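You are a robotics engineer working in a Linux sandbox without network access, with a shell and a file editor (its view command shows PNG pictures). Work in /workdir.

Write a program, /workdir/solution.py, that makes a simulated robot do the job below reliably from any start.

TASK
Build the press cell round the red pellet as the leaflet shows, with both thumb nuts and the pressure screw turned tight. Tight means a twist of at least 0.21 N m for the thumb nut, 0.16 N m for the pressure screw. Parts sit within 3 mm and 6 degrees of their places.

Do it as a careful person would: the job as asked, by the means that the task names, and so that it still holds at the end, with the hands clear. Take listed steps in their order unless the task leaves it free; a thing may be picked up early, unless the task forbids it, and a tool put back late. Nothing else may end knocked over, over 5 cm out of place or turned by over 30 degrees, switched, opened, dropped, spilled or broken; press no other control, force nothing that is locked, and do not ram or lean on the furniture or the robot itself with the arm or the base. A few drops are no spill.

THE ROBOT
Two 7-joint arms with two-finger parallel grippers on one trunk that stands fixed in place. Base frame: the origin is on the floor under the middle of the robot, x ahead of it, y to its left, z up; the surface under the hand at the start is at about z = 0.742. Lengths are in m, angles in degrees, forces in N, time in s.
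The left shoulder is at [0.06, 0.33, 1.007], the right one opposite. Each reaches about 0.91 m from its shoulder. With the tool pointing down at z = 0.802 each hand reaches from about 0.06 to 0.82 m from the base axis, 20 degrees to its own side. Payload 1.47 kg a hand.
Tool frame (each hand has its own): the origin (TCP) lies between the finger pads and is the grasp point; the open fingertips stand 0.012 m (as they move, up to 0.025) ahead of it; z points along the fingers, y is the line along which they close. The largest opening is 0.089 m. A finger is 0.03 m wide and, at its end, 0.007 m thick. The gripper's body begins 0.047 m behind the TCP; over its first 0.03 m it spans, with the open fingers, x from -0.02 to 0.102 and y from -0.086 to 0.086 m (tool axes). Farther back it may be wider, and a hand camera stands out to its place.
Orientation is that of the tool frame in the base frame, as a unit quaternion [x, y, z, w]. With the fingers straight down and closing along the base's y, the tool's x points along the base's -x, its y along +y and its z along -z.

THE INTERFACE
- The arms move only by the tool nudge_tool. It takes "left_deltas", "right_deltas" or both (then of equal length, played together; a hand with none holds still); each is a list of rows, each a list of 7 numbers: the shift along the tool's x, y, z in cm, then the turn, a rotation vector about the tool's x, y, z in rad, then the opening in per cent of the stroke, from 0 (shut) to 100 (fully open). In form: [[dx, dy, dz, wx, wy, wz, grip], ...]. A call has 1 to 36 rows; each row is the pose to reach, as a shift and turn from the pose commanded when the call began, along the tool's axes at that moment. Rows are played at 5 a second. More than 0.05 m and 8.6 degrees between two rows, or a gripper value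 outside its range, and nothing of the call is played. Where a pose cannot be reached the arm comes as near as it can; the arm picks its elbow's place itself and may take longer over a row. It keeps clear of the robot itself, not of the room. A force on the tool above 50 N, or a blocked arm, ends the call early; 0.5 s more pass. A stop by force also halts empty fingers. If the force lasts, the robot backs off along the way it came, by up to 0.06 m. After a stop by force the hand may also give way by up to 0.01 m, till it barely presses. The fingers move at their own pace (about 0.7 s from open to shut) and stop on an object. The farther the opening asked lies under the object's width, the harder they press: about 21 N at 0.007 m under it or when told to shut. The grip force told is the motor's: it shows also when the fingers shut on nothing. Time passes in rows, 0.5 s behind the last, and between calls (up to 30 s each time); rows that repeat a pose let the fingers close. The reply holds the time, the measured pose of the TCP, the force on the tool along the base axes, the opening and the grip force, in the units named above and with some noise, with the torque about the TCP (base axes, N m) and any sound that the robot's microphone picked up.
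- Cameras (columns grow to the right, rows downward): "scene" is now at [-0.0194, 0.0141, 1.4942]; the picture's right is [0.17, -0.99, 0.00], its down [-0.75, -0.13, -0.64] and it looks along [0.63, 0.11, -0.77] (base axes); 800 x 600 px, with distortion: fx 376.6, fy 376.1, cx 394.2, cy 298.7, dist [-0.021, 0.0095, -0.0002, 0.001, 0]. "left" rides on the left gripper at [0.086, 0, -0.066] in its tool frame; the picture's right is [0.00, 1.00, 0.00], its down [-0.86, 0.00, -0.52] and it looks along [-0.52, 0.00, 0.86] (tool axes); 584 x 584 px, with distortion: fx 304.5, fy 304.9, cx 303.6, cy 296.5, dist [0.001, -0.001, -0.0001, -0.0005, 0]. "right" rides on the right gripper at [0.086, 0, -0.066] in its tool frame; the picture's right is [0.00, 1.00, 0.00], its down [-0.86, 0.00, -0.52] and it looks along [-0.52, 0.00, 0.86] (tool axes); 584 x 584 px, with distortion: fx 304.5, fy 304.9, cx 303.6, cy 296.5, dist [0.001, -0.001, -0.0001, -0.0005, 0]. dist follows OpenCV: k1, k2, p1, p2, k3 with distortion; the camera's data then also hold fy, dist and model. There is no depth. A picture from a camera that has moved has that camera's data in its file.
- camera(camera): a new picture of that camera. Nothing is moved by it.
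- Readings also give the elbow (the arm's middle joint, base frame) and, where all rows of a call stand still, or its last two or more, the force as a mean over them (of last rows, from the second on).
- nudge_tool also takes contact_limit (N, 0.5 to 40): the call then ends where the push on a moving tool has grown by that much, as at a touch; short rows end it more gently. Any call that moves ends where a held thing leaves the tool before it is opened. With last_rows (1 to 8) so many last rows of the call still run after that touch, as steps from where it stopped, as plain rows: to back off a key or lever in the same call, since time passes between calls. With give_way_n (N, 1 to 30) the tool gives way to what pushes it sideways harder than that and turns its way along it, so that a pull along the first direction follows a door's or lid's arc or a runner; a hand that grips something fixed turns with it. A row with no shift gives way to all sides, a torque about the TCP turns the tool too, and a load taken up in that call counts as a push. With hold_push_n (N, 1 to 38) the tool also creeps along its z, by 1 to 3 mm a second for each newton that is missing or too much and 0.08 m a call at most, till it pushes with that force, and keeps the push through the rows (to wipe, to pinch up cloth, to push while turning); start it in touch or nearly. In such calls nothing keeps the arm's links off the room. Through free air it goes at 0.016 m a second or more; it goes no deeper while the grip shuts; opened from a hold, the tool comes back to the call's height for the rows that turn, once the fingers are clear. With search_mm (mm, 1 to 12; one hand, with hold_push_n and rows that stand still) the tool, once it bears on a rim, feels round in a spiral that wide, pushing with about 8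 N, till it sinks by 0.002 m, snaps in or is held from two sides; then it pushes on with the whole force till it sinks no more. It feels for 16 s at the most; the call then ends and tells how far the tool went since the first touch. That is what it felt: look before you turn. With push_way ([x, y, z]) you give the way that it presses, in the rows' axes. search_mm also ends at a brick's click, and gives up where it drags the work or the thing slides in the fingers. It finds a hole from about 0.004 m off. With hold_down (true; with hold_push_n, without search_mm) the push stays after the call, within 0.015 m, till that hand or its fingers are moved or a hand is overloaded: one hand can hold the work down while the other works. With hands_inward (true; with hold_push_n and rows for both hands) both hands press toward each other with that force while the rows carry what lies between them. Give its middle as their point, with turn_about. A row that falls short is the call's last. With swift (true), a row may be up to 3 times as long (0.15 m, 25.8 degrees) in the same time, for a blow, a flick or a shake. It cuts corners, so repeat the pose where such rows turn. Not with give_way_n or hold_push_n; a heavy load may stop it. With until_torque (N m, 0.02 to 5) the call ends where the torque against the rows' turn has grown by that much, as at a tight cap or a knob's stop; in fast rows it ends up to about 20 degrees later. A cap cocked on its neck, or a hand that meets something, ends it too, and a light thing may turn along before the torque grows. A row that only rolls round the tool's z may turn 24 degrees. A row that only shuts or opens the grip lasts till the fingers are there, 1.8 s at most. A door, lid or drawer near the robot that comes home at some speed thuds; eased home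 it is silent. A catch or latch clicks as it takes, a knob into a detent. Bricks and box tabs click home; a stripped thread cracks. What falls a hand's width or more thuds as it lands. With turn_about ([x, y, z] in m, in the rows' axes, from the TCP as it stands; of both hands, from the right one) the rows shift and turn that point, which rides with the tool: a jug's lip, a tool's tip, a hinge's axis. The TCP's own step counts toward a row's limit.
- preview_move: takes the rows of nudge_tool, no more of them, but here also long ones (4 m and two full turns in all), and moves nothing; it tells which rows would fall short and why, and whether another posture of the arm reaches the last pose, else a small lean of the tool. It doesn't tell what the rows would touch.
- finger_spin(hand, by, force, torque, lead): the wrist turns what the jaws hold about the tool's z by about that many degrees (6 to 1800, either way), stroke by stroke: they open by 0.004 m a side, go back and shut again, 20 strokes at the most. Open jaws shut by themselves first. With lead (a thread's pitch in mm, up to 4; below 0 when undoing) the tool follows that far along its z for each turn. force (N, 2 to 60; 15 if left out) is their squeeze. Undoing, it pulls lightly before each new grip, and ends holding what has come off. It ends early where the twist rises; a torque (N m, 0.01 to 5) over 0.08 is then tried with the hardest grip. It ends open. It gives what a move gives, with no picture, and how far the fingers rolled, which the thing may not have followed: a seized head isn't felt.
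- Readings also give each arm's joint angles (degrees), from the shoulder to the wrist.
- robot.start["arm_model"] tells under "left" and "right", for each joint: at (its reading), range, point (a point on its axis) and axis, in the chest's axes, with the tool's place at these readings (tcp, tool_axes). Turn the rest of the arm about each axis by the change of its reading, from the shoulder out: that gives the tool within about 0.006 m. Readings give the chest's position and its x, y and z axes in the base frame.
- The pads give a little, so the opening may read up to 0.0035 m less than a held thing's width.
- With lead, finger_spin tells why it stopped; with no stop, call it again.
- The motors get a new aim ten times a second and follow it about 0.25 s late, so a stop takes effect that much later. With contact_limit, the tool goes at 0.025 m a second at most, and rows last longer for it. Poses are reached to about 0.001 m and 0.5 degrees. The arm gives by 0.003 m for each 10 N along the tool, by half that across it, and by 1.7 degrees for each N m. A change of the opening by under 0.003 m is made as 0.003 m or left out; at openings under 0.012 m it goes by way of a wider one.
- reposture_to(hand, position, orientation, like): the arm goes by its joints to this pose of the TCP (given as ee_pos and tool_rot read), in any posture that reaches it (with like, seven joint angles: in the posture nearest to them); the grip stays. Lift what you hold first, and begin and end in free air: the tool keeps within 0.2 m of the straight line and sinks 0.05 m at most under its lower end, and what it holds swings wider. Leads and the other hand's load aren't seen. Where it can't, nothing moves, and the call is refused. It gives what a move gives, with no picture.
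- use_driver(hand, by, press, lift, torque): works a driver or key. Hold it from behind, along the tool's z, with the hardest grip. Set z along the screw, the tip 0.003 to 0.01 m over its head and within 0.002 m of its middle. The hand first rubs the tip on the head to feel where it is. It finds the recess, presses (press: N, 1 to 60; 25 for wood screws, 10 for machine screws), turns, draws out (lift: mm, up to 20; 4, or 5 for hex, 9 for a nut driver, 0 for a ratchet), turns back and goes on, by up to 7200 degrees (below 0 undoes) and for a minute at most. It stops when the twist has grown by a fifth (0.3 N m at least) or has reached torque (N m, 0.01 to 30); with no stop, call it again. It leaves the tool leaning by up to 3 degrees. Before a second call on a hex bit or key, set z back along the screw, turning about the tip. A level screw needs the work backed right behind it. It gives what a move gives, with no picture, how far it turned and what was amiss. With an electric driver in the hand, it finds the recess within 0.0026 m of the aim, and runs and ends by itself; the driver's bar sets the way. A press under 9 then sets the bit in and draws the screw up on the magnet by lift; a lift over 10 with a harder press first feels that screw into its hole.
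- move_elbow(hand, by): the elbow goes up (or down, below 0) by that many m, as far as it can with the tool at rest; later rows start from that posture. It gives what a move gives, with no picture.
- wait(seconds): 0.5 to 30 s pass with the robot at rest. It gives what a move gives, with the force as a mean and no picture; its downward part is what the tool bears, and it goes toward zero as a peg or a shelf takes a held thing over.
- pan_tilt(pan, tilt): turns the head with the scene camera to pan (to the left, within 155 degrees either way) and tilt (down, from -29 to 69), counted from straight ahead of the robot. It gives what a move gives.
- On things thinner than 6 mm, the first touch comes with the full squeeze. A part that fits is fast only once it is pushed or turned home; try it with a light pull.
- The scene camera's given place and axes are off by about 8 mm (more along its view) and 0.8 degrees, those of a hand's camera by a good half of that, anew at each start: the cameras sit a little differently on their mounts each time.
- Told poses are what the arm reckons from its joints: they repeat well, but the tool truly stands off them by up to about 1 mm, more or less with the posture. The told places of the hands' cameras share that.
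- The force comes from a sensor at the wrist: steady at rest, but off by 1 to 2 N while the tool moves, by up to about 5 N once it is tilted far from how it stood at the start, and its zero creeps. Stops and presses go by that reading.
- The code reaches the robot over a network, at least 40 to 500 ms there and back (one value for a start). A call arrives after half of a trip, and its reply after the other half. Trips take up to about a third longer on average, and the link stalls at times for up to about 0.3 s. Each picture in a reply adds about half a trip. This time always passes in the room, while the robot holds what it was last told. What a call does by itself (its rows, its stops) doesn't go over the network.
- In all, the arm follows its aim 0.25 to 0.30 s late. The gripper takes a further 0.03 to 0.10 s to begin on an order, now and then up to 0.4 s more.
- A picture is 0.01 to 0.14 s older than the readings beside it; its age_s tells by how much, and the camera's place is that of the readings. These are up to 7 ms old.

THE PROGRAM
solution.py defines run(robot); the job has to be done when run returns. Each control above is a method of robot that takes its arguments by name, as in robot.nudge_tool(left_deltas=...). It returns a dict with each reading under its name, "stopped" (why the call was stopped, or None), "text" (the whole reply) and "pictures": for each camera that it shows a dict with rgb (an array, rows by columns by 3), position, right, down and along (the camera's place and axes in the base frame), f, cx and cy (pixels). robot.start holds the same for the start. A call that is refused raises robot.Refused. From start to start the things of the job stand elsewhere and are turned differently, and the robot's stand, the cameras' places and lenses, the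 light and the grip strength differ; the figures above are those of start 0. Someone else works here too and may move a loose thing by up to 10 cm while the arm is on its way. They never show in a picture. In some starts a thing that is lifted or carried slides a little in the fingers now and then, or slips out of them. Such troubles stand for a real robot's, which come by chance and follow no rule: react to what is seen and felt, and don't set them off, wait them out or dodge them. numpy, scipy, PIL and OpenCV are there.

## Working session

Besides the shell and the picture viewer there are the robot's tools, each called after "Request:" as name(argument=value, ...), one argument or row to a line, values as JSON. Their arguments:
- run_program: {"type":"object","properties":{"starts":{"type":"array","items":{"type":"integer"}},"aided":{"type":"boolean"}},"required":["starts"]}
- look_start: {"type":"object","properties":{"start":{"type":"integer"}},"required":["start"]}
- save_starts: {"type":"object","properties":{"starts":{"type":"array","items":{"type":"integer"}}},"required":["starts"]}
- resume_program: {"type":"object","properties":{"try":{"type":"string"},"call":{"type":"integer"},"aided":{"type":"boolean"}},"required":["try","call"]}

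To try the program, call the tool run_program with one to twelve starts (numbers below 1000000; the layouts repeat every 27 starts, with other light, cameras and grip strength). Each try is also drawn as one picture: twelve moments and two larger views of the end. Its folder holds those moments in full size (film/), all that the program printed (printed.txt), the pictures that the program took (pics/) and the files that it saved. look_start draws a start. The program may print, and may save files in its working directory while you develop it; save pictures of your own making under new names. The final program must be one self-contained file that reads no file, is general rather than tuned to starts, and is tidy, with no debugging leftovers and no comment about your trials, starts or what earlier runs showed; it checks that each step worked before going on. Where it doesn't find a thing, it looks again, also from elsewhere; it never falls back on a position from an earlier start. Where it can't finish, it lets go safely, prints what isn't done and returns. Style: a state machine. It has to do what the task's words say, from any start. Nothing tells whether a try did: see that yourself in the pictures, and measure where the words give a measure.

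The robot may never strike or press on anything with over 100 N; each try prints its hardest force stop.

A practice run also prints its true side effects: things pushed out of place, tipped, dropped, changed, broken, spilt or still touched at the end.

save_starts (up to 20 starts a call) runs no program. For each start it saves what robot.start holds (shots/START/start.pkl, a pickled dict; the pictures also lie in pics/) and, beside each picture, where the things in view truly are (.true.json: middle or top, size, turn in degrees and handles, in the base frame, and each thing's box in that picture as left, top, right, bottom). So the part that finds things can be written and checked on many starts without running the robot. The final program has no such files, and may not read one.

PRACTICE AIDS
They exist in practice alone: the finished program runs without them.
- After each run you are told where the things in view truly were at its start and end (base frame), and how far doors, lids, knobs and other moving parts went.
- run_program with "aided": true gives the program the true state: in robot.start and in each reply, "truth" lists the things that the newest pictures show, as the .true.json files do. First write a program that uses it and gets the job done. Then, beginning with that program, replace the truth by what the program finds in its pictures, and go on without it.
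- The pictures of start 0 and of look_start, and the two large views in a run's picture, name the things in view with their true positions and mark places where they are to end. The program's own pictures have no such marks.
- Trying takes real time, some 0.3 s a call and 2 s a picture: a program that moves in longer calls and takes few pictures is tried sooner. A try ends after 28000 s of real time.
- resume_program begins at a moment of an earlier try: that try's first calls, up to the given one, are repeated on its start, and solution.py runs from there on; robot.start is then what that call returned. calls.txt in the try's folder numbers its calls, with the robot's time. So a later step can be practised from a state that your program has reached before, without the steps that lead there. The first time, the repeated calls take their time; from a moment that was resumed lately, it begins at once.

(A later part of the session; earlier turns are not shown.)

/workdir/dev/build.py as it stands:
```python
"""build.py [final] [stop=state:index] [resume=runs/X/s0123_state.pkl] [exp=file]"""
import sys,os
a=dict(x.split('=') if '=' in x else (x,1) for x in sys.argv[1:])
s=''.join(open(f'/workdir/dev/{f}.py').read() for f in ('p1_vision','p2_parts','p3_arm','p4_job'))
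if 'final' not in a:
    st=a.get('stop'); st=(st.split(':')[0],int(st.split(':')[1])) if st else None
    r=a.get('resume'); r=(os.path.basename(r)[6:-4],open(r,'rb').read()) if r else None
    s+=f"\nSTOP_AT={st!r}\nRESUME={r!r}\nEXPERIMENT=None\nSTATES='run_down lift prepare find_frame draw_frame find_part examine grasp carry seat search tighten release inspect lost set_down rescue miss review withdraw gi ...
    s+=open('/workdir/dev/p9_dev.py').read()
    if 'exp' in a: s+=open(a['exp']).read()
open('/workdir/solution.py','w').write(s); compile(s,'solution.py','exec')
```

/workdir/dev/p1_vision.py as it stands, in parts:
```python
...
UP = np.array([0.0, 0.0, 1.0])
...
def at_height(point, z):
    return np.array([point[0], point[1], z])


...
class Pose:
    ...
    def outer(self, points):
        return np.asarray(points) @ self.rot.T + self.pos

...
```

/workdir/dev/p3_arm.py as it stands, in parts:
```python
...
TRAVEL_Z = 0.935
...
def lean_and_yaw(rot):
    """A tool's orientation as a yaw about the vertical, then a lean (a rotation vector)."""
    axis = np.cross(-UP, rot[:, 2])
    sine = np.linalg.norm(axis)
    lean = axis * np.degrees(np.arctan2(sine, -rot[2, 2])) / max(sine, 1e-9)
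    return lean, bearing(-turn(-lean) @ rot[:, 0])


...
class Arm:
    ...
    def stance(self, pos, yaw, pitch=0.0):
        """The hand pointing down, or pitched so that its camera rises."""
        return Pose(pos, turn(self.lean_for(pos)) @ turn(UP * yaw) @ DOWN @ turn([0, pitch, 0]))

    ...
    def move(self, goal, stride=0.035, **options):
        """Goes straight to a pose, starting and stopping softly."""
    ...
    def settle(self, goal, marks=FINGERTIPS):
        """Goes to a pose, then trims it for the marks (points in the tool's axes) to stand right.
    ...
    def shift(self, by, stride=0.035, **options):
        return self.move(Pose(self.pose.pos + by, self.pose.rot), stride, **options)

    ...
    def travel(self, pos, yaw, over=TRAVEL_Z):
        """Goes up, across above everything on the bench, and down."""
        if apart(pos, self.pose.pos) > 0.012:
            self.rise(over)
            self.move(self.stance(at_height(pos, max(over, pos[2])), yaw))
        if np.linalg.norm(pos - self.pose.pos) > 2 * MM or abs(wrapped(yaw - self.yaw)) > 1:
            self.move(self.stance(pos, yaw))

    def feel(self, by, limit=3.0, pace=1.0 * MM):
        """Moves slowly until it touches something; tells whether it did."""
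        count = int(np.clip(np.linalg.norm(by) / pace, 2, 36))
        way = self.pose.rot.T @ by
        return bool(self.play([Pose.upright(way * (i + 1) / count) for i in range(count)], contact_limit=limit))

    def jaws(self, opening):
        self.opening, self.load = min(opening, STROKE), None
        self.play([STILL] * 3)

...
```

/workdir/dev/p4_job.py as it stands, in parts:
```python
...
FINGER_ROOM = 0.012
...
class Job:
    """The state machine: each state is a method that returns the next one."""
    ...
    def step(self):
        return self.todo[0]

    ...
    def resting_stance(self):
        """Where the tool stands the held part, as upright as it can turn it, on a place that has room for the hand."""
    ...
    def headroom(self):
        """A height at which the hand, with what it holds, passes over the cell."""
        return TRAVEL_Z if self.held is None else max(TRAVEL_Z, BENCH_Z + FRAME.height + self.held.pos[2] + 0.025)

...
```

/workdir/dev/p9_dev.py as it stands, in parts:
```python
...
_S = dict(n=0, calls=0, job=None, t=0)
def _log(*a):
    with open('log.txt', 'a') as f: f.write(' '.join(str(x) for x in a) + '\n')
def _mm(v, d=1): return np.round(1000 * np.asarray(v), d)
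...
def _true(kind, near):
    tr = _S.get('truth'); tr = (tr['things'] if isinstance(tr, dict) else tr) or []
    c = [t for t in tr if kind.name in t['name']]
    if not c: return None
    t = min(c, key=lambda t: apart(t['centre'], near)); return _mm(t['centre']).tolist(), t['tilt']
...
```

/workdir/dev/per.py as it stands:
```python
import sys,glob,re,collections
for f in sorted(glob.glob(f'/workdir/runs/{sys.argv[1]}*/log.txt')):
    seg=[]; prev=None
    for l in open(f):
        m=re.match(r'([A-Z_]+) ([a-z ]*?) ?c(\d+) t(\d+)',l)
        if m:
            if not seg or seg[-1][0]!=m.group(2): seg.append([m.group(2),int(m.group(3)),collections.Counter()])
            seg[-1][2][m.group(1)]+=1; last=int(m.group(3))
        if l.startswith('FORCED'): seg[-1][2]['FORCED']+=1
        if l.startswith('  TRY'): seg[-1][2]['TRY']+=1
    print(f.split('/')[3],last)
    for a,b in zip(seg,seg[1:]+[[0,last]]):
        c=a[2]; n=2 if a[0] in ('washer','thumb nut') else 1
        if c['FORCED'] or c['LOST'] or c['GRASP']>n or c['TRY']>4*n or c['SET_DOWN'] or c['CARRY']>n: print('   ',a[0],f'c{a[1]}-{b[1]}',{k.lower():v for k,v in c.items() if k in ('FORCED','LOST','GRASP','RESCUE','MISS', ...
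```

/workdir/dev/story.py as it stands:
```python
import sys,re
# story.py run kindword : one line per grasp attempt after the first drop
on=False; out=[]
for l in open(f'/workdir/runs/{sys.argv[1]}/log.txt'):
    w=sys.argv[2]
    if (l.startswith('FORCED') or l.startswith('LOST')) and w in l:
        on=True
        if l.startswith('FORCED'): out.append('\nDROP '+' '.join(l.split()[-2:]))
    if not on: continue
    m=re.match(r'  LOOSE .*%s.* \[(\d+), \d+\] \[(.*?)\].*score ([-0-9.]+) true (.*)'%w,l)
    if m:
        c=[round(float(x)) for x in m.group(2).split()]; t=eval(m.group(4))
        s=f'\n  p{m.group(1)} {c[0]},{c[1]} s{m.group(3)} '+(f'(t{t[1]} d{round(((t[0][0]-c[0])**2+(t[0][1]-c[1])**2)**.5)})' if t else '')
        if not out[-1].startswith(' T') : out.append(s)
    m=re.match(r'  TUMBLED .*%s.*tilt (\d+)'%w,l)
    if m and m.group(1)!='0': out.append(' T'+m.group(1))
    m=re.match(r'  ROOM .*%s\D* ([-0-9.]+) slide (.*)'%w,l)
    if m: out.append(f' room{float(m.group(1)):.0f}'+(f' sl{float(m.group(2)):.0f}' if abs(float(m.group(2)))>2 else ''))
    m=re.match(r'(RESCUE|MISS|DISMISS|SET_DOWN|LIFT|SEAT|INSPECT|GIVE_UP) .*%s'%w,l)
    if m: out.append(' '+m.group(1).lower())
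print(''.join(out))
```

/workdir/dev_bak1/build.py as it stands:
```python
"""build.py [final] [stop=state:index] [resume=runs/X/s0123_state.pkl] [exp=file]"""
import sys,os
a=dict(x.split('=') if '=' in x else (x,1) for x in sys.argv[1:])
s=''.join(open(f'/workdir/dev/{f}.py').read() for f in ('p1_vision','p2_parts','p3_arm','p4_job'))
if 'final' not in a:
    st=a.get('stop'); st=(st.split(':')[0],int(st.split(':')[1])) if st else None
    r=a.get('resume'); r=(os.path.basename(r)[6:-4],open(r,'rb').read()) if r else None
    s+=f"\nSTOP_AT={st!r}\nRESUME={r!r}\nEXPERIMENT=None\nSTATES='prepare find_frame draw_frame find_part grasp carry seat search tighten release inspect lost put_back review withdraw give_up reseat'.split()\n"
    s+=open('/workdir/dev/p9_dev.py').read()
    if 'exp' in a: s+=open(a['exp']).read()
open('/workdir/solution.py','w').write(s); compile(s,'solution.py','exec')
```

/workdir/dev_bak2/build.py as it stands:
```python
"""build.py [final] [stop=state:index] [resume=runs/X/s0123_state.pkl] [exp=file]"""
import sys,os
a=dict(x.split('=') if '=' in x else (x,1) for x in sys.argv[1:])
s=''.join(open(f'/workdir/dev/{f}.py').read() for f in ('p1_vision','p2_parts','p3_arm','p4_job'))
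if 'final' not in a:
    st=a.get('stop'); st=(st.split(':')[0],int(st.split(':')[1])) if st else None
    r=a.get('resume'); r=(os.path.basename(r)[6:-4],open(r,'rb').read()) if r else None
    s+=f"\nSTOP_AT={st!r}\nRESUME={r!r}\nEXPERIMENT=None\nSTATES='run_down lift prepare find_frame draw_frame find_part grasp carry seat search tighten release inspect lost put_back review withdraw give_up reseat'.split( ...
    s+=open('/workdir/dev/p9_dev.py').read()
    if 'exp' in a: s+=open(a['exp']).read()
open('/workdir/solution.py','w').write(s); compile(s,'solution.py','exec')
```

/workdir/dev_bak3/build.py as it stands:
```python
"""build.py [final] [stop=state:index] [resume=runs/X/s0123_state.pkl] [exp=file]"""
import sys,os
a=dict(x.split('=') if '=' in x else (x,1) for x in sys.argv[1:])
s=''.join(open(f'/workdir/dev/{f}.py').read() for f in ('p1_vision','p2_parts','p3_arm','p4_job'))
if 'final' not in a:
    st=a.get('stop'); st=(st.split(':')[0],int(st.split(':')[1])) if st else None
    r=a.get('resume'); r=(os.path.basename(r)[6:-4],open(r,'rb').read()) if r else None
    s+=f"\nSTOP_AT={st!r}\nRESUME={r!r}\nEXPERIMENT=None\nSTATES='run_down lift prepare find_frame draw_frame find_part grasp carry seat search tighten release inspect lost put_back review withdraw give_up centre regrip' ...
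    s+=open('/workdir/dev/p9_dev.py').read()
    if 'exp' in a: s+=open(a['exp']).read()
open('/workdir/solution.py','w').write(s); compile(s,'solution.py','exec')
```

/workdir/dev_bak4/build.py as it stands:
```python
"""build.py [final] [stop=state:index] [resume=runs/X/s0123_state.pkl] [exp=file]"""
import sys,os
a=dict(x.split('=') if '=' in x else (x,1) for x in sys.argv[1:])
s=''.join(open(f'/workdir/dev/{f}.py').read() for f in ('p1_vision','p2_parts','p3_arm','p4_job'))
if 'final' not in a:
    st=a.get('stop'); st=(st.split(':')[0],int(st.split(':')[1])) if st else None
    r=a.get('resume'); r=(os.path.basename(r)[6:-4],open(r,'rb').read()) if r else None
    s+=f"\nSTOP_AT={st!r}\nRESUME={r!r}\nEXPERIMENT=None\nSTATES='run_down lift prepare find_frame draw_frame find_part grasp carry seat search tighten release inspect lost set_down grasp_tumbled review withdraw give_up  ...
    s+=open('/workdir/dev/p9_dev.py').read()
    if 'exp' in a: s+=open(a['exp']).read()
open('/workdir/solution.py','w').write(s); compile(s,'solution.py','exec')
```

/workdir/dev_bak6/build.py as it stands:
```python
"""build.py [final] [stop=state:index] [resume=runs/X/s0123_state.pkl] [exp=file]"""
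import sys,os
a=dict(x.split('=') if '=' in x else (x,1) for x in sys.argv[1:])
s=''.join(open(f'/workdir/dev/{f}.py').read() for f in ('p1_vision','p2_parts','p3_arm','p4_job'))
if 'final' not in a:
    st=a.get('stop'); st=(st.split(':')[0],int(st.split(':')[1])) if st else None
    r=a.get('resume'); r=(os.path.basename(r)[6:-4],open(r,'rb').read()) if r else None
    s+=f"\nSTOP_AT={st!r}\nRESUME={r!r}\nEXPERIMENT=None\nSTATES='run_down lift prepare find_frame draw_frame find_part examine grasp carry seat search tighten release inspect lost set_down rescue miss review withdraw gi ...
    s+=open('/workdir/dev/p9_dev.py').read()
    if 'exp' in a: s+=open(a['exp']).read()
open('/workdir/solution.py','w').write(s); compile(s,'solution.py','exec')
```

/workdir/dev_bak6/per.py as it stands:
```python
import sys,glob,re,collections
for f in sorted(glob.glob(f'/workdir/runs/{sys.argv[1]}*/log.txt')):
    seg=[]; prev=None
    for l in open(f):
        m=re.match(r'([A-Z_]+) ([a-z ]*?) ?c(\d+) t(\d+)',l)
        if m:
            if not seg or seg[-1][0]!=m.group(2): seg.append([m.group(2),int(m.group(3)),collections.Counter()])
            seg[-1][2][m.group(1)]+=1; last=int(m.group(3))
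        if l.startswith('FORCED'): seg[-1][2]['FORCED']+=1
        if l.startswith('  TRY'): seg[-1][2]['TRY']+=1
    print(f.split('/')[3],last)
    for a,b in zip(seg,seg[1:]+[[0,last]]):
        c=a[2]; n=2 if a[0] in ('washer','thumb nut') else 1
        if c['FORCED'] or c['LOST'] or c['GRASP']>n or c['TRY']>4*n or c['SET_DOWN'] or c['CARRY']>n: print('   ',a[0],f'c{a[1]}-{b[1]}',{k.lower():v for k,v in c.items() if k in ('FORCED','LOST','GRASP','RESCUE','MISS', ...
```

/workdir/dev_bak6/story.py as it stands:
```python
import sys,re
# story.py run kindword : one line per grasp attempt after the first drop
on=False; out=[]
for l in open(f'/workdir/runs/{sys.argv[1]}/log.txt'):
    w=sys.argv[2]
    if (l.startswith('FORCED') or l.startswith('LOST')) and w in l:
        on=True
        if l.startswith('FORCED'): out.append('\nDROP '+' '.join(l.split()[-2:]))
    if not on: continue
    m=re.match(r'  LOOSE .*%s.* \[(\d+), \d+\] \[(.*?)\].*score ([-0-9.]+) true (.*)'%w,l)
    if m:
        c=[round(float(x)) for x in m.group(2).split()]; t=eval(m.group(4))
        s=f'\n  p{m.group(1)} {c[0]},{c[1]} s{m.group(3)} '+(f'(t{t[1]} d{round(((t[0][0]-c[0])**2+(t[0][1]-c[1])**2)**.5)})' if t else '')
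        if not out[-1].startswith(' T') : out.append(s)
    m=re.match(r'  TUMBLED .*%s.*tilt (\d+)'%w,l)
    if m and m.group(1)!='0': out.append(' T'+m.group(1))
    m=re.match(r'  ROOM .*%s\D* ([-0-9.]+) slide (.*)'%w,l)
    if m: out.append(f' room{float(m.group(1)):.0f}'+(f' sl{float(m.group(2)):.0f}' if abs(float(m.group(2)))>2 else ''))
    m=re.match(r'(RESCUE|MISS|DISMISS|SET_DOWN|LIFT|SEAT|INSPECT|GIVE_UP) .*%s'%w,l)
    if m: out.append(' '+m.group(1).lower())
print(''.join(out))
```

Request:
run_program(
  starts=[66,67,68,69,70,71],
  aided=true,
)

```text
start 66: the program ran to its end; ended at 1304 s after 556 calls; force stops 0; side effects: none; picture: runs/038_start66/film.png
truly, at the start (base frame, m): press cell frame middle [0.619, 0.014, 0.809], turned 1.0 degrees; white insulator middle [0.583, 0.265, 0.753], turned -91.0 degrees; steel anvil middle [0.645, 0.326, 0.759], turned -91.0 degrees; beige sleeve middle [0.582, 0.203, 0.763], turned -91.0 degrees; blue jacket middle [0.707, 0.326, 0.758], turned -91.0 degrees; red pellet middle [0.645, 0.264, 0.751], turned -91.0 degrees; brass plunger middle [0.706, 0.202, 0.761], turned -91.0 degrees; black insulator middle [0.583, 0.327, 0.753], turned -91.0 degrees; blue bridge middle [0.711, -0.214, 0.755], turned -89.0 degrees; thick washer middle [0.648, -0.153, 0.755], turned -89.0 degrees; thick washer middle [0.649, -0.215, 0.755], turned -89.0 degrees; thumb nut middle [0.59, -0.155, 0.753], turned 91.0 degrees; thumb nut middle [0.591, -0.217, 0.753], turned 91.0 degrees; pressure screw middle [0.65, -0.277, 0.771], turned 91.0 degrees; white clamp tray middle [0.651, -0.215, 0.753], turned -89.0 degrees; towel middle [0.575, 0.582, 0.759], its own corners [[0.536, 0.51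, 0.743], [0.499, 0.605, 0.743], [0.546, 0.728, 0.743], [0.709, 0.551, 0.743]], 34% lying open
truly, at the end (base frame, m): press cell frame middle [0.499, 0.007, 0.809], turned 3.0 degrees; white insulator middle [0.499, 0.007, 0.761], turned -135.0 degrees; beige sleeve middle [0.498, 0.007, 0.792], turned -123.0 degrees; blue jacket middle [0.499, 0.007, 0.791], turned -135.0 degrees; black insulator middle [0.499, 0.007, 0.832], turned -139.0 degrees; blue bridge middle [0.499, 0.008, 0.857], turned 3.0 degrees; thumb nut middle [0.429, 0.004, 0.871], turned 109.0 degrees; thumb nut middle [0.569, 0.011, 0.871], turned 35.0 degrees; pressure screw middle [0.499, 0.008, 0.865], turned 134.0 degrees; towel middle [0.575, 0.582, 0.759], its own corners [[0.536, 0.51, 0.743], [0.499, 0.605, 0.743], [0.546, 0.728, 0.743], [0.709, 0.551, 0.743]], 34% lying open; grey piston tray middle [0.645, 0.264, 0.75], turned -91.0 degrees; white clamp tray middle [0.65, -0.215, 0.753], turned -89.0 degrees; blue lab t-shirt middle [0.486, -0.771, 0.781], its own corners (two of the hem, then the upper outer ends) [[0.622, -0.815, 0.742], [0.485, -0.789, 0.741], [0.572, -0.694, 0.743], [0.555, -0.85, 0.741]], the middle of its top edge [0.346, -0.762, 0.749], 13% lying open

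start 67: the program ran to its end; ended at 1384 s after 615 calls; force stops 0; side effects: none; picture: runs/038_start67/film.png
truly, at the start (base frame, m): press cell frame middle [0.588, 0.159, 0.809], turned 52.0 degrees; white insulator middle [0.569, 0.397, 0.753], turned -91.0 degrees; steel anvil middle [0.632, 0.458, 0.759], turned -91.0 degrees; beige sleeve middle [0.568, 0.335, 0.763], turned -91.0 degrees; blue jacket middle [0.694, 0.457, 0.758], turned -91.0 degrees; red pellet middle [0.631, 0.396, 0.751], turned -91.0 degrees; brass plunger middle [0.692, 0.333, 0.761], turned -91.0 degrees; black insulator middle [0.57, 0.459, 0.753], turned -91.0 degrees; blue bridge middle [0.705, -0.07, 0.755], turned -90.0 degrees; thick washer middle [0.643, -0.008, 0.755], turned -90.0 degrees; thick washer middle [0.643, -0.07, 0.755], turned -90.0 degrees; thumb nut middle [0.585, -0.008, 0.753], turned 90.0 degrees; thumb nut middle [0.585, -0.07, 0.753], turned 90.0 degrees; pressure screw middle [0.643, -0.132, 0.771], turned 90.0 degrees; grey piston tray middle [0.631, 0.396, 0.75], turned -91.0 degrees; white clamp tray middle [0.645, -0.07, 0.753], turned -90.0 degrees
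truly, at the end (base frame, m): press cell frame middle [0.472, 0.064, 0.809], turned 53.0 degrees; white insulator middle [0.472, 0.064, 0.761], turned -94.0 degrees; beige sleeve middle [0.472, 0.064, 0.792], turned -85.0 degrees; blue jacket middle [0.473, 0.065, 0.791], turned -95.0 degrees; black insulator middle [0.473, 0.065, 0.832], turned 140.0 degrees; blue bridge middle [0.473, 0.065, 0.857], turned -127.0 degrees; thick washer middle [0.43, 0.009, 0.862], turned -112.0 degrees; thumb nut middle [0.43, 0.009, 0.871], turned 110.0 degrees; thumb nut middle [0.514, 0.12, 0.871], turned -65.0 degrees; pressure screw middle [0.473, 0.065, 0.865], turned 121.0 degrees; blue lab t-shirt middle [0.485, -0.621, 0.781], its own corners (two of the hem, then the upper outer ends) [[0.621, -0.665, 0.742], [0.485, -0.639, 0.741], [0.571, -0.544, 0.743], [0.555, -0.7, 0.741]], the middle of its top edge [0.345, -0.612, 0.749], 13% lying open; grey piston tray middle [0.631, 0.396, 0.75], turned -91.0 degrees; towel middle [0.575, 0.732, 0.759], its own corners [[0.536, 0.659, 0.743], [0.499, 0.755, 0.743], [0.546, 0.878, 0.743], [0.709, 0.701, 0.743]], 34% lying open

start 68: the program ran to its end; ended at 1748 s after 774 calls; force stops 0; side effects: none; picture: runs/038_start68/film.png
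truly, at the start (base frame, m): press cell frame middle [0.586, 0.065, 0.809], turned -163.0 degrees; white insulator middle [0.589, 0.308, 0.753], turned -86.0 degrees; steel anvil middle [0.647, 0.374, 0.759], turned -86.0 degrees; beige sleeve middle [0.593, 0.246, 0.763], turned -86.0 degrees; blue jacket middle [0.709, 0.378, 0.758], turned -86.0 degrees; red pellet middle [0.651, 0.312, 0.751], turned -86.0 degrees; brass plunger middle [0.717, 0.254, 0.761], turned -86.0 degrees; black insulator middle [0.585, 0.37, 0.753], turned -86.0 degrees; blue bridge middle [0.704, -0.162, 0.755], turned -84.0 degrees; thick washer middle [0.635, -0.107, 0.755], turned -84.0 degrees; thick washer middle [0.642, -0.168, 0.755], turned -84.0 degrees; thumb nut middle [0.578, -0.113, 0.753], turned 96.0 degrees; thumb nut middle [0.585, -0.175, 0.753], turned 96.0 degrees; pressure screw middle [0.649, -0.23, 0.771], turned 96.0 degrees; white clamp tray middle [0.644, -0.168, 0.753], turned -84.0 degrees; towel middle [0.575, 0.632, 0.759], its own corners [[0.536, 0.559, 0.743], [0.499, 0.655, 0.743], [0.546, 0.778, 0.743], [0.709, 0.601, 0.743]], 34% lying open
truly, at the end (base frame, m): press cell frame middle [0.494, 0.032, 0.809], turned -158.0 degrees; white insulator middle [0.494, 0.032, 0.761], turned -116.0 degrees; beige sleeve middle [0.494, 0.032, 0.792], turned -104.0 degrees; blue jacket middle [0.494, 0.032, 0.791], turned -116.0 degrees; black insulator middle [0.494, 0.033, 0.832], turned -127.0 degrees; blue bridge middle [0.494, 0.031, 0.857], turned -158.0 degrees; thick washer middle [0.429, 0.006, 0.862], turned 28.0 degrees; thumb nut middle [0.559, 0.058, 0.871], turned 38.0 degrees; thumb nut middle [0.429, 0.006, 0.871], turned -158.0 degrees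; pressure screw middle [0.494, 0.031, 0.865], turned 133.0 degrees; towel middle [0.575, 0.632, 0.759], its own corners [[0.536, 0.559, 0.743], [0.499, 0.655, 0.743], [0.546, 0.778, 0.743], [0.709, 0.601, 0.743]], 34% lying open; grey piston tray middle [0.65, 0.312, 0.75], turned -87.0 degrees; blue lab t-shirt middle [0.485, -0.721, 0.781], its own corners (two of the hem, then the upper outer ends) [[0.621, -0.765, 0.742], [0.485, -0.739, 0.741], [0.571, -0.644, 0.743], [0.555, -0.8, 0.741]], the middle of its top edge [0.345, -0.712, 0.749], 13% lying open; white clamp tray middle [0.644, -0.168, 0.753], turned -84.0 degrees

start 69: the program ran to its end; ended at 1743 s after 786 calls; force stops 0; side effects: none; picture: runs/038_start69/film.png
truly, at the start (base frame, m): press cell frame middle [0.615, 0.164, 0.809], turned 176.0 degrees; white insulator middle [0.583, 0.405, 0.753], turned -90.0 degrees; steel anvil middle [0.645, 0.467, 0.759], turned -90.0 degrees; beige sleeve middle [0.583, 0.343, 0.763], turned -90.0 degrees; blue jacket middle [0.707, 0.467, 0.758], turned -90.0 degrees; red pellet middle [0.645, 0.405, 0.751], turned -90.0 degrees; brass plunger middle [0.707, 0.343, 0.761], turned -90.0 degrees; black insulator middle [0.583, 0.467, 0.753], turned -90.0 degrees; blue bridge middle [0.697, -0.069, 0.755], turned -93.0 degrees; thick washer middle [0.638, -0.003, 0.755], turned -93.0 degrees; thick washer middle [0.635, -0.065, 0.755], turned -93.0 degrees; thumb nut middle [0.58, 0.0, 0.753], turned 87.0 degrees; thumb nut middle [0.577, -0.062, 0.753], turned 87.0 degrees; pressure screw middle [0.632, -0.127, 0.771], turned 87.0 degrees; white clamp tray middle [0.637, -0.065, 0.753], turned -93.0 degrees; grey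 piston tray middle [0.645, 0.405, 0.75], turned -90.0 degrees
truly, at the end (base frame, m): press cell frame middle [0.473, 0.067, 0.809], turned -128.0 degrees; white insulator middle [0.473, 0.067, 0.761], turned -173.0 degrees; beige sleeve middle [0.473, 0.067, 0.792], turned -171.0 degrees; blue jacket middle [0.473, 0.067, 0.791], turned -170.0 degrees; black insulator middle [0.473, 0.067, 0.832], turned 147.0 degrees; blue bridge middle [0.473, 0.067, 0.857], turned -128.0 degrees; thick washer middle [0.517, 0.122, 0.862], turned -136.0 degrees; thick washer middle [0.431, 0.012, 0.862], turned 18.0 degrees; thumb nut middle [0.517, 0.122, 0.871], turned 108.0 degrees; thumb nut middle [0.43, 0.013, 0.871], turned 32.0 degrees; pressure screw middle [0.473, 0.067, 0.865], turned 31.0 degrees; blue lab t-shirt middle [0.486, -0.621, 0.781], its own corners (two of the hem, then the upper outer ends) [[0.622, -0.665, 0.742], [0.485, -0.639, 0.741], [0.572, -0.544, 0.743], [0.555, -0.7, 0.741]], the middle of its top edge [0.346, -0.612, 0.749], 13% lying open; grey piston tray middle [0.645, 0.405, 0.75], turned -90.0 degrees; towel middle [0.575, 0.732, 0.759], its own corners [[0.536, 0.66, 0.743], [0.499, 0.755, 0.743], [0.546, 0.878, 0.743], [0.709, 0.701, 0.743]], 34% lying open

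start 70: the program ran to its end; ended at 2024 s after 831 calls; force stops 0; side effects: none; picture: runs/038_start70/film.png
truly, at the start (base frame, m): press cell frame middle [0.563, 0.047, 0.809], turned 31.0 degrees; white insulator middle [0.588, 0.3, 0.753], turned -92.0 degrees; steel anvil middle [0.652, 0.359, 0.759], turned -92.0 degrees; beige sleeve middle [0.585, 0.238, 0.763], turned -92.0 degrees; blue jacket middle [0.714, 0.356, 0.758], turned -92.0 degrees; red pellet middle [0.65, 0.297, 0.751], turned -92.0 degrees; brass plunger middle [0.709, 0.233, 0.761], turned -92.0 degrees; black insulator middle [0.59, 0.362, 0.753], turned -92.0 degrees; blue bridge middle [0.705, -0.165, 0.755], turned -88.0 degrees; thick washer middle [0.64, -0.105, 0.755], turned -88.0 degrees; thick washer middle [0.643, -0.167, 0.755], turned -88.0 degrees; thumb nut middle [0.583, -0.108, 0.753], turned 92.0 degrees; thumb nut middle [0.585, -0.17, 0.753], turned 92.0 degrees; pressure screw middle [0.646, -0.229, 0.771], turned 92.0 degrees; white clamp tray middle [0.645, -0.167, 0.753], turned -88.0 degrees; grey piston tray middle [0.65, 0.297, 0.75], turned -92.0 degrees
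truly, at the end (base frame, m): press cell frame middle [0.493, 0.03, 0.809], turned 21.0 degrees; white insulator middle [0.493, 0.03, 0.761], turned -111.0 degrees; beige sleeve middle [0.493, 0.03, 0.792], turned -108.0 degrees; blue jacket middle [0.493, 0.03, 0.791], turned -120.0 degrees; black insulator middle [0.493, 0.031, 0.832], turned 60.0 degrees; blue bridge middle [0.493, 0.029, 0.857], turned -159.0 degrees; thick washer middle [0.559, 0.055, 0.862], turned -121.0 degrees; thumb nut middle [0.428, 0.004, 0.871], turned 113.0 degrees; thumb nut middle [0.558, 0.055, 0.871], turned 135.0 degrees; pressure screw middle [0.493, 0.029, 0.865], turned 178.0 degrees; towel middle [0.575, 0.632, 0.759], its own corners [[0.536, 0.56, 0.743], [0.499, 0.655, 0.743], [0.546, 0.778, 0.743], [0.709, 0.601, 0.743]], 34% lying open; grey piston tray middle [0.654, 0.293, 0.75], turned -93.0 degrees; blue lab t-shirt middle [0.486, -0.721, 0.781], its own corners (two of the hem, then the upper outer ends) [[0.622, -0.765, 0.742], [0.485, -0.739, 0.741], [0.572, -0.644, 0.743], [0.555, -0.8, 0.741]], the middle of its top edge [0.346, -0.712, 0.749], 13% lying open; white clamp tray middle [0.644, -0.169, 0.753], turned -87.0 degrees

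start 71: the program ran to its end; ended at 1999 s after 785 calls; force stops 0; side effects: none; picture: runs/038_start71/film.png
truly, at the start (base frame, m): press cell frame middle [0.621, -0.083, 0.809], turned -163.0 degrees; white insulator middle [0.576, 0.208, 0.753], turned -92.0 degrees; steel anvil middle [0.64, 0.268, 0.759], turned -92.0 degrees; beige sleeve middle [0.574, 0.146, 0.763], turned -92.0 degrees; blue jacket middle [0.702, 0.266, 0.758], turned -92.0 degrees; red pellet middle [0.638, 0.206, 0.751], turned -92.0 degrees; brass plunger middle [0.698, 0.142, 0.761], turned -92.0 degrees; black insulator middle [0.578, 0.27, 0.753], turned -92.0 degrees; blue bridge middle [0.702, -0.29, 0.755], turned -96.0 degrees; thick washer middle [0.646, -0.222, 0.755], turned -96.0 degrees; thick washer middle [0.64, -0.284, 0.755], turned -96.0 degrees; thumb nut middle [0.588, -0.217, 0.753], turned 84.0 degrees; thumb nut middle [0.582, -0.278, 0.753], turned 84.0 degrees; pressure screw middle [0.634, -0.346, 0.771], turned 84.0 degrees; white clamp tray middle [0.642, -0.284, 0.753], turned -96.0 degrees; towel middle [0.575, 0.532, 0.759], its own corners [[0.536, 0.46, 0.743], [0.499, 0.555, 0.743], [0.546, 0.678, 0.743], [0.709, 0.501, 0.743]], 34% lying open
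truly, at the end (base frame, m): press cell frame middle [0.486, -0.04, 0.809], turned 151.0 degrees; white insulator middle [0.486, -0.04, 0.761], turned -164.0 degrees; beige sleeve middle [0.486, -0.041, 0.792], turned -149.0 degrees; blue jacket middle [0.486, -0.042, 0.791], turned -166.0 degrees; black insulator middle [0.486, -0.041, 0.832], turned -162.0 degrees; blue bridge middle [0.485, -0.04, 0.857], turned -29.0 degrees; thick washer middle [0.547, -0.074, 0.862], turned -88.0 degrees; thick washer middle [0.424, -0.006, 0.862], turned -86.0 degrees; thumb nut middle [0.547, -0.074, 0.871], turned -167.0 degrees; thumb nut middle [0.424, -0.007, 0.871], turned 110.0 degrees; pressure screw middle [0.485, -0.04, 0.865], turned 86.0 degrees; towel middle [0.575, 0.532, 0.759], its own corners [[0.536, 0.46, 0.743], [0.499, 0.555, 0.743], [0.546, 0.678, 0.743], [0.709, 0.501, 0.743]], 34% lying open; white clamp tray middle [0.65, -0.286, 0.753], turned -98.0 degrees; grey piston tray middle [0.638, 0.206, 0.75], turned -92.0 degrees; blue lab t-shirt middle [0.486, -0.821, 0.781], its own corners (two of the hem, then the upper outer ends) [[0.622, -0.865, 0.742], [0.485, -0.839, 0.741], [0.572, -0.744, 0.743], [0.555, -0.9, 0.741]], the middle of its top edge [0.346, -0.812, 0.749], 13% lying open
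```

```bash
cd /workdir; python3 dev/per.py 038
```

```text
038_start66 555
    blue bridge c282-341 {'grasp': 2, 'forced': 1, 'lost': 1, 'seat': 1, 'try': 2}
038_start67 613
    red pellet c183-234 {'grasp': 2, 'forced': 1, 'lost': 1, 'seat': 1, 'try': 1}
    washer c336-437 {'grasp': 3, 'seat': 2, 'try': 3, 'dismiss': 1, 'forced': 1, 'lost': 1}
    thumb nut c437-571 {'grasp': 3, 'seat': 2, 'try': 4, 'forced': 1, 'lost': 1}
038_start68 773
    red pellet c177-256 {'grasp': 3, 'forced': 1, 'lost': 1, 'rescue': 1, 'set_down': 1, 'seat': 1, 'try': 1}
    brass plunger c256-409 {'grasp': 2, 'forced': 1, 'lost': 1, 'rescue': 4, 'set_down': 4, 'seat': 1, 'try': 1}
    blue bridge c443-508 {'grasp': 2, 'forced': 1, 'lost': 1, 'seat': 1, 'try': 3}
    washer c508-613 {'grasp': 4, 'forced': 2, 'lost': 2, 'seat': 2, 'try': 2}
    thumb nut c613-730 {'grasp': 3, 'forced': 1, 'lost': 1, 'seat': 2, 'try': 2}
038_start69 784
    beige sleeve c113-169 {'grasp': 2, 'forced': 1, 'lost': 1, 'seat': 1, 'try': 2}
    red pellet c205-284 {'grasp': 2, 'forced': 1, 'lost': 1, 'rescue': 1, 'set_down': 1, 'seat': 1, 'try': 1}
    washer c387-499 {'grasp': 4, 'forced': 2, 'lost': 2, 'seat': 2, 'try': 2, 'dismiss': 1}
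    pressure screw c590-784 {'grasp': 2, 'forced': 1, 'lost': 3, 'rescue': 6, 'set_down': 5, 'seat': 1, 'try': 1}
038_start70 830
    red pellet c175-267 {'grasp': 2, 'forced': 1, 'lost': 1, 'rescue': 2, 'miss': 1, 'set_down': 1, 'seat': 1, 'try': 1}
    black insulator c304-431 {'grasp': 2, 'forced': 1, 'lost': 1, 'rescue': 3, 'set_down': 3, 'seat': 1, 'try': 1}
    blue bridge c431-484 {'grasp': 2, 'forced': 1, 'lost': 1, 'seat': 1, 'try': 1}
    washer c484-644 {'grasp': 5, 'forced': 2, 'lost': 2, 'rescue': 2, 'set_down': 1, 'seat': 2, 'try': 2, 'miss': 1, 'dismiss': 2}
    pressure screw c745-830 {'grasp': 2, 'forced': 1, 'lost': 1, 'rescue': 1, 'set_down': 1, 'seat': 1, 'try': 1}
038_start71 784
    blue bridge c292-346 {'grasp': 2, 'forced': 1, 'lost': 1, 'seat': 1, 'try': 1}
    washer c346-492 {'grasp': 5, 'forced': 2, 'lost': 2, 'seat': 2, 'try': 2, 'dismiss': 2, 'rescue': 1, 'set_down': 1}
    thumb nut c492-600 {'grasp': 3, 'seat': 2, 'try': 2, 'forced': 1, 'lost': 1}
    pressure screw c600-784 {'grasp': 2, 'forced': 1, 'lost': 1, 'rescue': 5, 'set_down': 5, 'seat': 1, 'try': 1}
```

```bash
cd /workdir; python3 dev/story.py 038_start69 screw; python3 dev/story.py 038_start71 screw; python3 dev/story.py 038_start70 screw; python3 dev/story.py 038_start68 plunger; python3 dev/story.py 038_start70 washer;  python3 dev/story.py 038_start71 washer; grep -h ROOM runs/038*/log.txt | awk '{n=$2" "$3; if ($3 ~ /^-?[0-9]/) {n=$2; v=$3} else v=$4; a[n]=a[n]" "int(v)} END{for(k in a) print k":"a[k]}'
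```

```text
DROP 80 9
  p150 632,-207 s-0.20 (t180 d6) T179 rescue room12 set_down
  p153 574,-59 s-0.20 (t90 d17) T89 rescue room24 set_down
  p156 600,-54 s-0.14 (t70 d14) T68 rescue room30 sl8 set_down
  p159 602,-50 s-0.18 (t70 d14) T69 rescue room7 sl8
  p162 602,-51 s-0.22 (t70 d13) T68 rescue room8 sl8 set_down
  p165 608,-46 s-0.13 (t70 d15) T69 rescue room10 sl8 set_down
  p168 579,-66 s0.71 (t0 d0) room30 lift seat inspect

DROP 44 24
  p154 692,-384 s-0.22 (t90 d22) T89 rescue room-4 set_down
  p157 582,-216 s-0.03 (t90 d16) T89 rescue room-4 set_down
  p160 609,-197 s-0.22 (t70 d16) T69 rescue room30 set_down
  p163 618,-210 s-0.22 (t70 d15) T69 rescue room30 set_down
  p166 613,-212 s-0.13 (t70 d16) T68 rescue room2 set_down
  p169 589,-220 s0.65 (t0 d0) room30 lift seat inspect

DROP 75 10
  p174 727,-248 s-0.22 (t75 d17) T73 rescue room-0 set_down
  p177 579,-107 s0.75 (t0 d2) room30 lift seat inspect

DROP 107 25
  p72 646,233 s0.39 (t180 d0) T180 rescue room6 sl-8 set_down
  p75 644,368 s-0.07 (t90 d8) T93 rescue room13 set_down
  p78 676,320 s-0.15 (t90 d12) T90 rescue room17 set_down
  p81 673,387 s-0.09 (t70 d6) T71 rescue room-0 sl8 set_down
  p84 649,310 s0.82 (t0 d1) room30 lift seat inspect

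DROP 114 24
  p118 632,-80 s0.85 (t0 d1) rescue room4 sl8 set_down
  p121 640,-167 s0.79 (t0 d1) room15 lift seat inspect
  p130 636,-105 s0.16 (t0 d92) T61 rescue room8 miss
  p133 640,-168 s0.32 (t0 d66) dismiss
  p136 638,-106 s0.50 (t0 d89) dismiss
  p139 705,-162 s0.49 (t0 d2) room2 lift
DROP 38 8
  p143 705,-160 s0.57 (t0 d1) room12 lift seat inspect

DROP 120 6
  p97 640,-284 s0.71 (t0 d0) room15 lift seat inspect
  p106 640,-284 s0.39 (t0 d79) dismiss
  p109 646,-221 s0.07 (t0 d17) dismiss
  p112 655,-206 s0.77 (t0 d0) room3 lift
DROP 107 15
  p116 656,-200 s0.70 (t0 d1) rescue room3 sl8 set_down
  p119 702,-290 s0.66 (t0 d0) room7 lift seat inspect
beige sleeve: 30 30 30 30 30 30 30
blue bridge: 14 14 14 14 15 14 14 15 15 14
black insulator: 30 2 1 2 0 9 30 30 30 30
washer: 9 15 9 15 0 8 0 15 16 14 8 16 6 9 4 14 8 1 11 9 14 3 3 6
blue jacket: 30 30 30 1 30 30
brass plunger: 30 30 30 6 12 17 0 30 30 30 30
white insulator: 23 23 23 24 12 23
thumb nut: 8 10 8 9 23 7 13 6 8 15 7 10 6 8 6
pressure screw: 30 30 30 30 11 23 30 7 7 10 30 30 0 30 30 -3 -4 30 30 1 30
red pellet: 30 30 30 30 4 13 30 14 30 30 -4 -18 30 30
steel anvil: 26 26 27 27 27 26
```

```bash
cd /workdir; grep -v "FIT other" runs/038_start71/log.txt | awk 'index($0,"pic 161 "){f=1} f&&n++<34' | cut -c1-150 | tail -n +3; grep -n "^RESCUE pressure" runs/038_start71/log.txt; sed -n 1,3p runs/038_start71/calls.txt
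```

```text
  TUMBLED pressure screw [160, 161] [ 598.5 -208.9  758.3] tilt 69 toward 34 score 259 true ([599.0, -210.0, 758.0], 70)
RESCUE pressure screw c678 t1637
    c679 t1647 r 11  [ 613.3 -198.8  859.2] yaw-146.0 [-0.1  0.1] F [-0.3, 0.0, 0.1] Mz -0.02 w 88.4 0.1 j [16, 25, -3, 102, 2, 53, -22] 
  ROOM pressure screw 30.0 slide -0.0
    c680 t1649 r 2 {'contact_limit': 10} [ 614.6 -198.1  814.7] yaw-145.9 [-3.1  4.3] F [-0.5, 0.0, 0.0] Mz 0.0 w 44.8 0.0 j  
    c681 t1650 r 1  [ 614.8 -198.1  814.7] yaw-145.9 [-3.1  4.2] F [-0.2, 0.1, 0.5] Mz -0.01 w 44.8 0.0 j  
    c682 t1656 r 21 {'contact_limit': 3.0} [ 614.9 -198.1  782.3] yaw-145.9 [-3.1  4.3] F [-0.2, 0.0, 0.7] Mz -0.01 w 44.8 0.0 j [17, 36, -3, 98, 0, 5
    c683 t1657 r 1  [ 615.  -198.   782.6] yaw-145.8 [-3.   4.7] F [-0.2, 0.1, 0.6] Mz -0.02 w 44.8 0.0 j  
    c684 t1658 r 3  [ 615.1 -198.   782.8] yaw-145.9 [-3.   4.7] F [-0.1, -0.1, 0.6] Mz -0.02 w 33.2 28.1 j  
    c685 t1660 r 4  [ 614.8 -197.5  813.2] yaw-145.9 [-3.   4.7] F [-0.3, -0.1, 0.1] Mz -0.01 w 33.2 27.5 j  
SET_DOWN pressure screw c685 t1660
    c686 t1662 r 5  [ 614.9 -197.8  938.2] yaw-146.3 [0.1 0.1] F [0.1, -0.3, -0.3] Mz -0.01 w 33.2 28.3 j  
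    c687 t1664 r 5  [ 576.6 -220.4  937.3] yaw-167.8 [0.1 0. ] F [0.2, 0.2, -0.1] Mz -0.02 w 33.2 27.9 j  
    c688 t1667 r 11  [ 576.  -221.3  938.1] yaw-167.8 [ 12.5 -58.9] F [0.3, -0.6, 0.0] Mz 0.07 w 33.2 27.5 j [7, 7, 5, 154, 0, -41, -1] 
    c689 t1669 r 5  [ 577.2 -220.2  813.4] yaw-168.2 [ 12.1 -58.8] F [0.4, -1.0, -0.9] Mz 0.08 w 33.2 28.0 j  
    c690 t1670 r 2  [ 575.8 -220.5  813.6] yaw-168.3 [ 12.  -58.6] F [0.4, -0.7, -0.4] Mz 0.07 w 33.2 27.9 j  
    c691 t1672 r 2  [ 577.  -219.9  813.6] yaw-167.9 [ 12.5 -58.5] F [0.4, -1.0, -0.4] Mz 0.12 w 33.2 28.0 j  
    c692 t1676 r 36 {'contact_limit': 3.0} [ 577.3 -219.8  799.9] yaw-167.9 [ 12.5 -58.5] F [1.0, -0.4, 0.4] Mz 0.07 w 33.2 27.7 j [8, 38, 4, 146, 1, 
    c693 t1678 r 3  [ 577.3 -219.8  799.9] yaw-167.9 [ 12.5 -58.5] F [0.4, -0.5, 0.1] Mz 0.06 w 44.8 0.1 j  
    c694 t1680 r 6  [ 576.5 -220.1  859.5] yaw-167.9 [ 12.5 -58.5] F [0.6, -0.8, 0.0] Mz 0.1 w 44.8 0.0 j  
    c695 t1682 r 3  [ 575.8 -220.4  934.9] yaw-167.9 [ 12.4 -58.4] F [0.7, -0.7, 0.1] Mz 0.08 w 44.8 0.0 j  
    c696 t1685 r 11  [ 577.2 -220.3  935.2] yaw-167.7 [-0.1 -0.2] F [0.2, 0.0, 0.4] Mz -0.02 w 44.8 0.0 j [30, 13, -19, 107, 5, 61, -4] 
FIND_PART pressure screw c696 t1685
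    c697 t1690 r 22  [ 591.8 -216.8  934.6] yaw-47.8 [ 0.1 -0. ] F [0.1, -0.2, 0.5] Mz -0.01 w 88.8 0.0 j [16, 16, -4, 103, 2, 62, -121] 
    pic 162 (c698)
  SPOT pressure screw []
  BLOBS pressure screw [[617, -208]]
EXAMINE pressure screw c698 t1690
    c699 t1695 r 17  [ 617.7 -207.2  934.8] yaw-137.9 [ 0.1 -0.1] F [-0.1, -0.1, 0.2] Mz -0.02 w 88.8 0.0 j [27, 22, -17, 95, 7, 64, -34] 
    c700 t1697 r 3  [ 616.8 -208.1  860.2] yaw-137.4 [0.1 0. ] F [-0.5, -0.1, 0.6] Mz -0.02 w 88.8 0.1 j  
    pic 163 (c701)
    c702 t1700 r 11  [ 616.7 -207.7  860. ] yaw-77.7 [-0.2 -0. ] F [0.1, 0.0, 0.3] Mz -0.02 w 88.8 0.1 j [18, 26, -7, 101, 3, 53, -92] 
1069:RESCUE pressure screw c627 t1501
1103:RESCUE pressure screw c652 t1571
1138:RESCUE pressure screw c678 t1637
1172:RESCUE pressure screw c703 t1700
1205:RESCUE pressure screw c727 t1766
1 5.4 s reposture_to
2 8.1 s reposture_to
3 9.7 s nudge_tool
```

```bash
cd /workdir; cat > dev/e_stand.py <<'E'

def _snap(s, tag):
    s.robot.camera(camera='scene'); a = _true(s.step.kind, s.arm.pose.pos); s.robot.camera(camera=s.side)
    tr = _S.get('truth'); tr = (tr['things'] if isinstance(tr, dict) else tr) or []
    _log('SNAP', tag, a, [(_mm(t['centre']).tolist(), t['tilt'], t['foot_top_z']) for t in tr if s.step.kind.name in t['name']], 'model', s.held is not None and (_mm((s.arm.pose @ s.held).outer(s.step.kind.height / 2 * UP)), round((s.arm.pose @ s.held).tilt, 1)))
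def set_down(self):
    arm, kind, tool, over = self.arm, self.step.kind, self.resting_stance(), self.headroom()
    _snap(self, 'lifted')
    arm.travel(at_height(tool.pos, over), lean_and_yaw(tool.rot)[1], over)
    arm.move(Pose(at_height(tool.pos, over), tool.rot))
    arm.settle(Pose(tool.pos + 0.015 * UP, tool.rot))
    _snap(self, 'pitched')
    arm.feel(-0.036 * UP)
    _snap(self, 'touched')
    self.leads = [(arm.pose @ self.held).outer(kind.waist * UP)]
    arm.jaws(arm.width + FINGER_ROOM)
    _snap(self, 'opened')
    self.held, self.aim, self.upset = None, None, True
    arm.shift((kind.height + 0.01) * UP, 0.015)
    _snap(self, 'risen')
    arm.move(Pose(at_height(arm.pose.pos, TRAVEL_Z), arm.pose.rot))
    arm.move(arm.stance(arm.pose.pos, arm.yaw))
    return self.find_part
Job.set_down = set_down
E
python3 dev/build.py resume=runs/038_start71/s0678_rescue.pkl stop=carry:12 exp=dev/e_stand.py
```

```text
(no output)
```

Request:
resume_program(
  try="038_start71",
  call=678,
  aided=true,
)

```text
start 71: the program ran to its end; ended at 1936 s after 150 calls; force stops 0; side effects: pc screw is still touched; picture: runs/039_start71/film.png
truly, at the start (base frame, m): press cell frame middle [0.621, -0.083, 0.809], turned -163.0 degrees; white insulator middle [0.576, 0.208, 0.753], turned -92.0 degrees; steel anvil middle [0.64, 0.268, 0.759], turned -92.0 degrees; beige sleeve middle [0.574, 0.146, 0.763], turned -92.0 degrees; blue jacket middle [0.702, 0.266, 0.758], turned -92.0 degrees; red pellet middle [0.638, 0.206, 0.751], turned -92.0 degrees; brass plunger middle [0.698, 0.142, 0.761], turned -92.0 degrees; black insulator middle [0.578, 0.27, 0.753], turned -92.0 degrees; blue bridge middle [0.702, -0.29, 0.755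], turned -96.0 degrees; thick washer middle [0.646, -0.222, 0.755], turned -96.0 degrees; thick washer middle [0.64, -0.284, 0.755], turned -96.0 degrees; thumb nut middle [0.588, -0.217, 0.753], turned 84.0 degrees; thumb nut middle [0.582, -0.278, 0.753], turned 84.0 degrees; pressure screw middle [0.634, -0.346, 0.771], turned 84.0 degrees; white clamp tray middle [0.642, -0.284, 0.753], turned -96.0 degrees; towel middle [0.575, 0.532, 0.759], its own corners [[0.536, 0.46, 0.743], [0.499, 0.555, 0.743], [0.546, 0.678, 0.743], [0.709, 0.501, 0.743]], 34% lying open
truly, at the end (base frame, m): press cell frame middle [0.486, -0.04, 0.809], turned 151.0 degrees; white insulator middle [0.486, -0.04, 0.761], turned -164.0 degrees; steel anvil middle [0.486, -0.041, 0.776], turned 105.0 degrees; blue jacket middle [0.486, -0.042, 0.791], turned -166.0 degrees; black insulator middle [0.485, -0.041, 0.832], turned -162.0 degrees; blue bridge middle [0.485, -0.04, 0.857], turned -29.0 degrees; thumb nut middle [0.547, -0.074, 0.871], turned -167.0 degrees; thumb nut middle [0.424, -0.007, 0.871], turned 110.0 degrees; pressure screw middle [0.589, -0.218, 0.801], turned 57.0 degrees; white clamp tray middle [0.649, -0.286, 0.753], turned -98.0 degrees; towel middle [0.575, 0.532, 0.759], its own corners [[0.536, 0.46, 0.743], [0.499, 0.555, 0.743], [0.546, 0.678, 0.743], [0.709, 0.501, 0.743]], 34% lying open; press cell leaflet middle [0.869, -0.058, 0.875], turned -90.0 degrees; grey piston tray middle [0.638, 0.206, 0.75], turned -92.0 degrees
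```

```bash
cd /workdir; d=$(ls -d runs/039*); echo $d; grep -E "^SNAP|TUMBLED" $d/log.txt | cut -c1-200
```

```text
runs/039_start71
SNAP lifted ([598.0, -209.0, 787.0], 70) [([598.0, -209.0, 787.0], 70, [0.756, 0.818])] model (array([ 597.9, -209. ,  788. ]), 69.0)
SNAP pitched ([591.0, -218.0, 785.0], 5) [([591.0, -218.0, 785.0], 5, [0.759, 0.812])] model (array([ 590.4, -217.4,  785.4]), 3.3)
SNAP touched ([591.0, -218.0, 771.0], 4) [([591.0, -218.0, 771.0], 4, [0.744, 0.798])] model (array([ 590.8, -217.6,  771.3]), 3.3)
SNAP opened ([604.0, -215.0, 758.0], 70) [([604.0, -215.0, 758.0], 70, [0.727, 0.789])] model (array([ 590.8, -217.6,  771.4]), 3.3)
SNAP risen ([604.0, -215.0, 758.0], 70) [([604.0, -215.0, 758.0], 70, [0.727, 0.789])] model False
  TUMBLED pressure screw [2, 3] [ 604.4 -215.   755.8] tilt 68 toward 13 score 253 true ([604.0, -215.0, 758.0], 70)
SNAP lifted ([604.0, -215.0, 788.0], 70) [([604.0, -215.0, 788.0], 70, [0.757, 0.819])] model (array([ 604. , -214.9,  785.5]), 68.1)
SNAP pitched ([587.0, -218.0, 786.0], 10) [([587.0, -218.0, 786.0], 10, [0.757, 0.815])] model (array([ 589. , -217.4,  785.2]), 8.0)
SNAP touched ([587.0, -217.0, 771.0], 10) [([587.0, -217.0, 771.0], 10, [0.742, 0.8])] model (array([ 588.5, -217.2,  770. ]), 8.0)
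SNAP opened ([598.0, -215.0, 758.0], 70) [([598.0, -215.0, 758.0], 70, [0.727, 0.789])] model (array([ 588.5, -217.2,  770. ]), 8.0)
SNAP risen ([598.0, -215.0, 758.0], 70) [([598.0, -215.0, 758.0], 70, [0.727, 0.789])] model False
  TUMBLED pressure screw [5, 6] [ 598.8 -215.6  756. ] tilt 68 toward 10 score 253 true ([598.0, -215.0, 758.0], 70)
SNAP lifted ([599.0, -216.0, 788.0], 70) [([599.0, -216.0, 787.0], 70, [0.756, 0.818])] model (array([ 599.5, -216.2,  786. ]), 68.2)
SNAP pitched ([587.0, -218.0, 786.0], 10) [([587.0, -218.0, 786.0], 10, [0.757, 0.815])] model (array([ 588.8, -217.8,  785.7]), 8.2)
SNAP touched ([588.0, -218.0, 771.0], 10) [([588.0, -218.0, 771.0], 10, [0.742, 0.8])] model (array([ 589.1, -218. ,  770.7]), 8.2)
SNAP opened ([598.0, -216.0, 758.0], 70) [([598.0, -216.0, 758.0], 70, [0.727, 0.789])] model (array([ 589. , -218. ,  770.7]), 8.2)
SNAP risen ([598.0, -216.0, 758.0], 70) [([598.0, -216.0, 758.0], 70, [0.727, 0.789])] model False
  TUMBLED pressure screw [8, 9] [ 597.5 -215.9  755.5] tilt 68 toward 13 score 240 true ([598.0, -216.0, 758.0], 70)
SNAP lifted ([598.0, -216.0, 788.0], 70) [([598.0, -216.0, 788.0], 70, [0.756, 0.819])] model (array([ 597.6, -215.4,  785.2]), 68.1)
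SNAP pitched ([590.0, -217.0, 786.0], 2) [([590.0, -217.0, 786.0], 2, [0.76, 0.812])] model (array([ 591.1, -217.3,  785.2]), 0.2)
SNAP touched ([590.0, -217.0, 771.0], 2) [([590.0, -217.0, 771.0], 2, [0.745, 0.797])] model (array([ 591.6, -217. ,  770.1]), 0.3)
SNAP opened ([589.0, -218.0, 771.0], 0) [([589.0, -218.0, 771.0], 0, [0.746, 0.796])] model (array([ 591.6, -217. ,  770.1]), 0.3)
SNAP risen ([589.0, -218.0, 771.0], 0) [([589.0, -218.0, 771.0], 0, [0.746, 0.796])] model False
  TUMBLED pressure screw [11, 12] [ 589.1 -217.9  745.7] tilt 0 toward 0 score 0 true ([589.0, -218.0, 771.0], 0)
```

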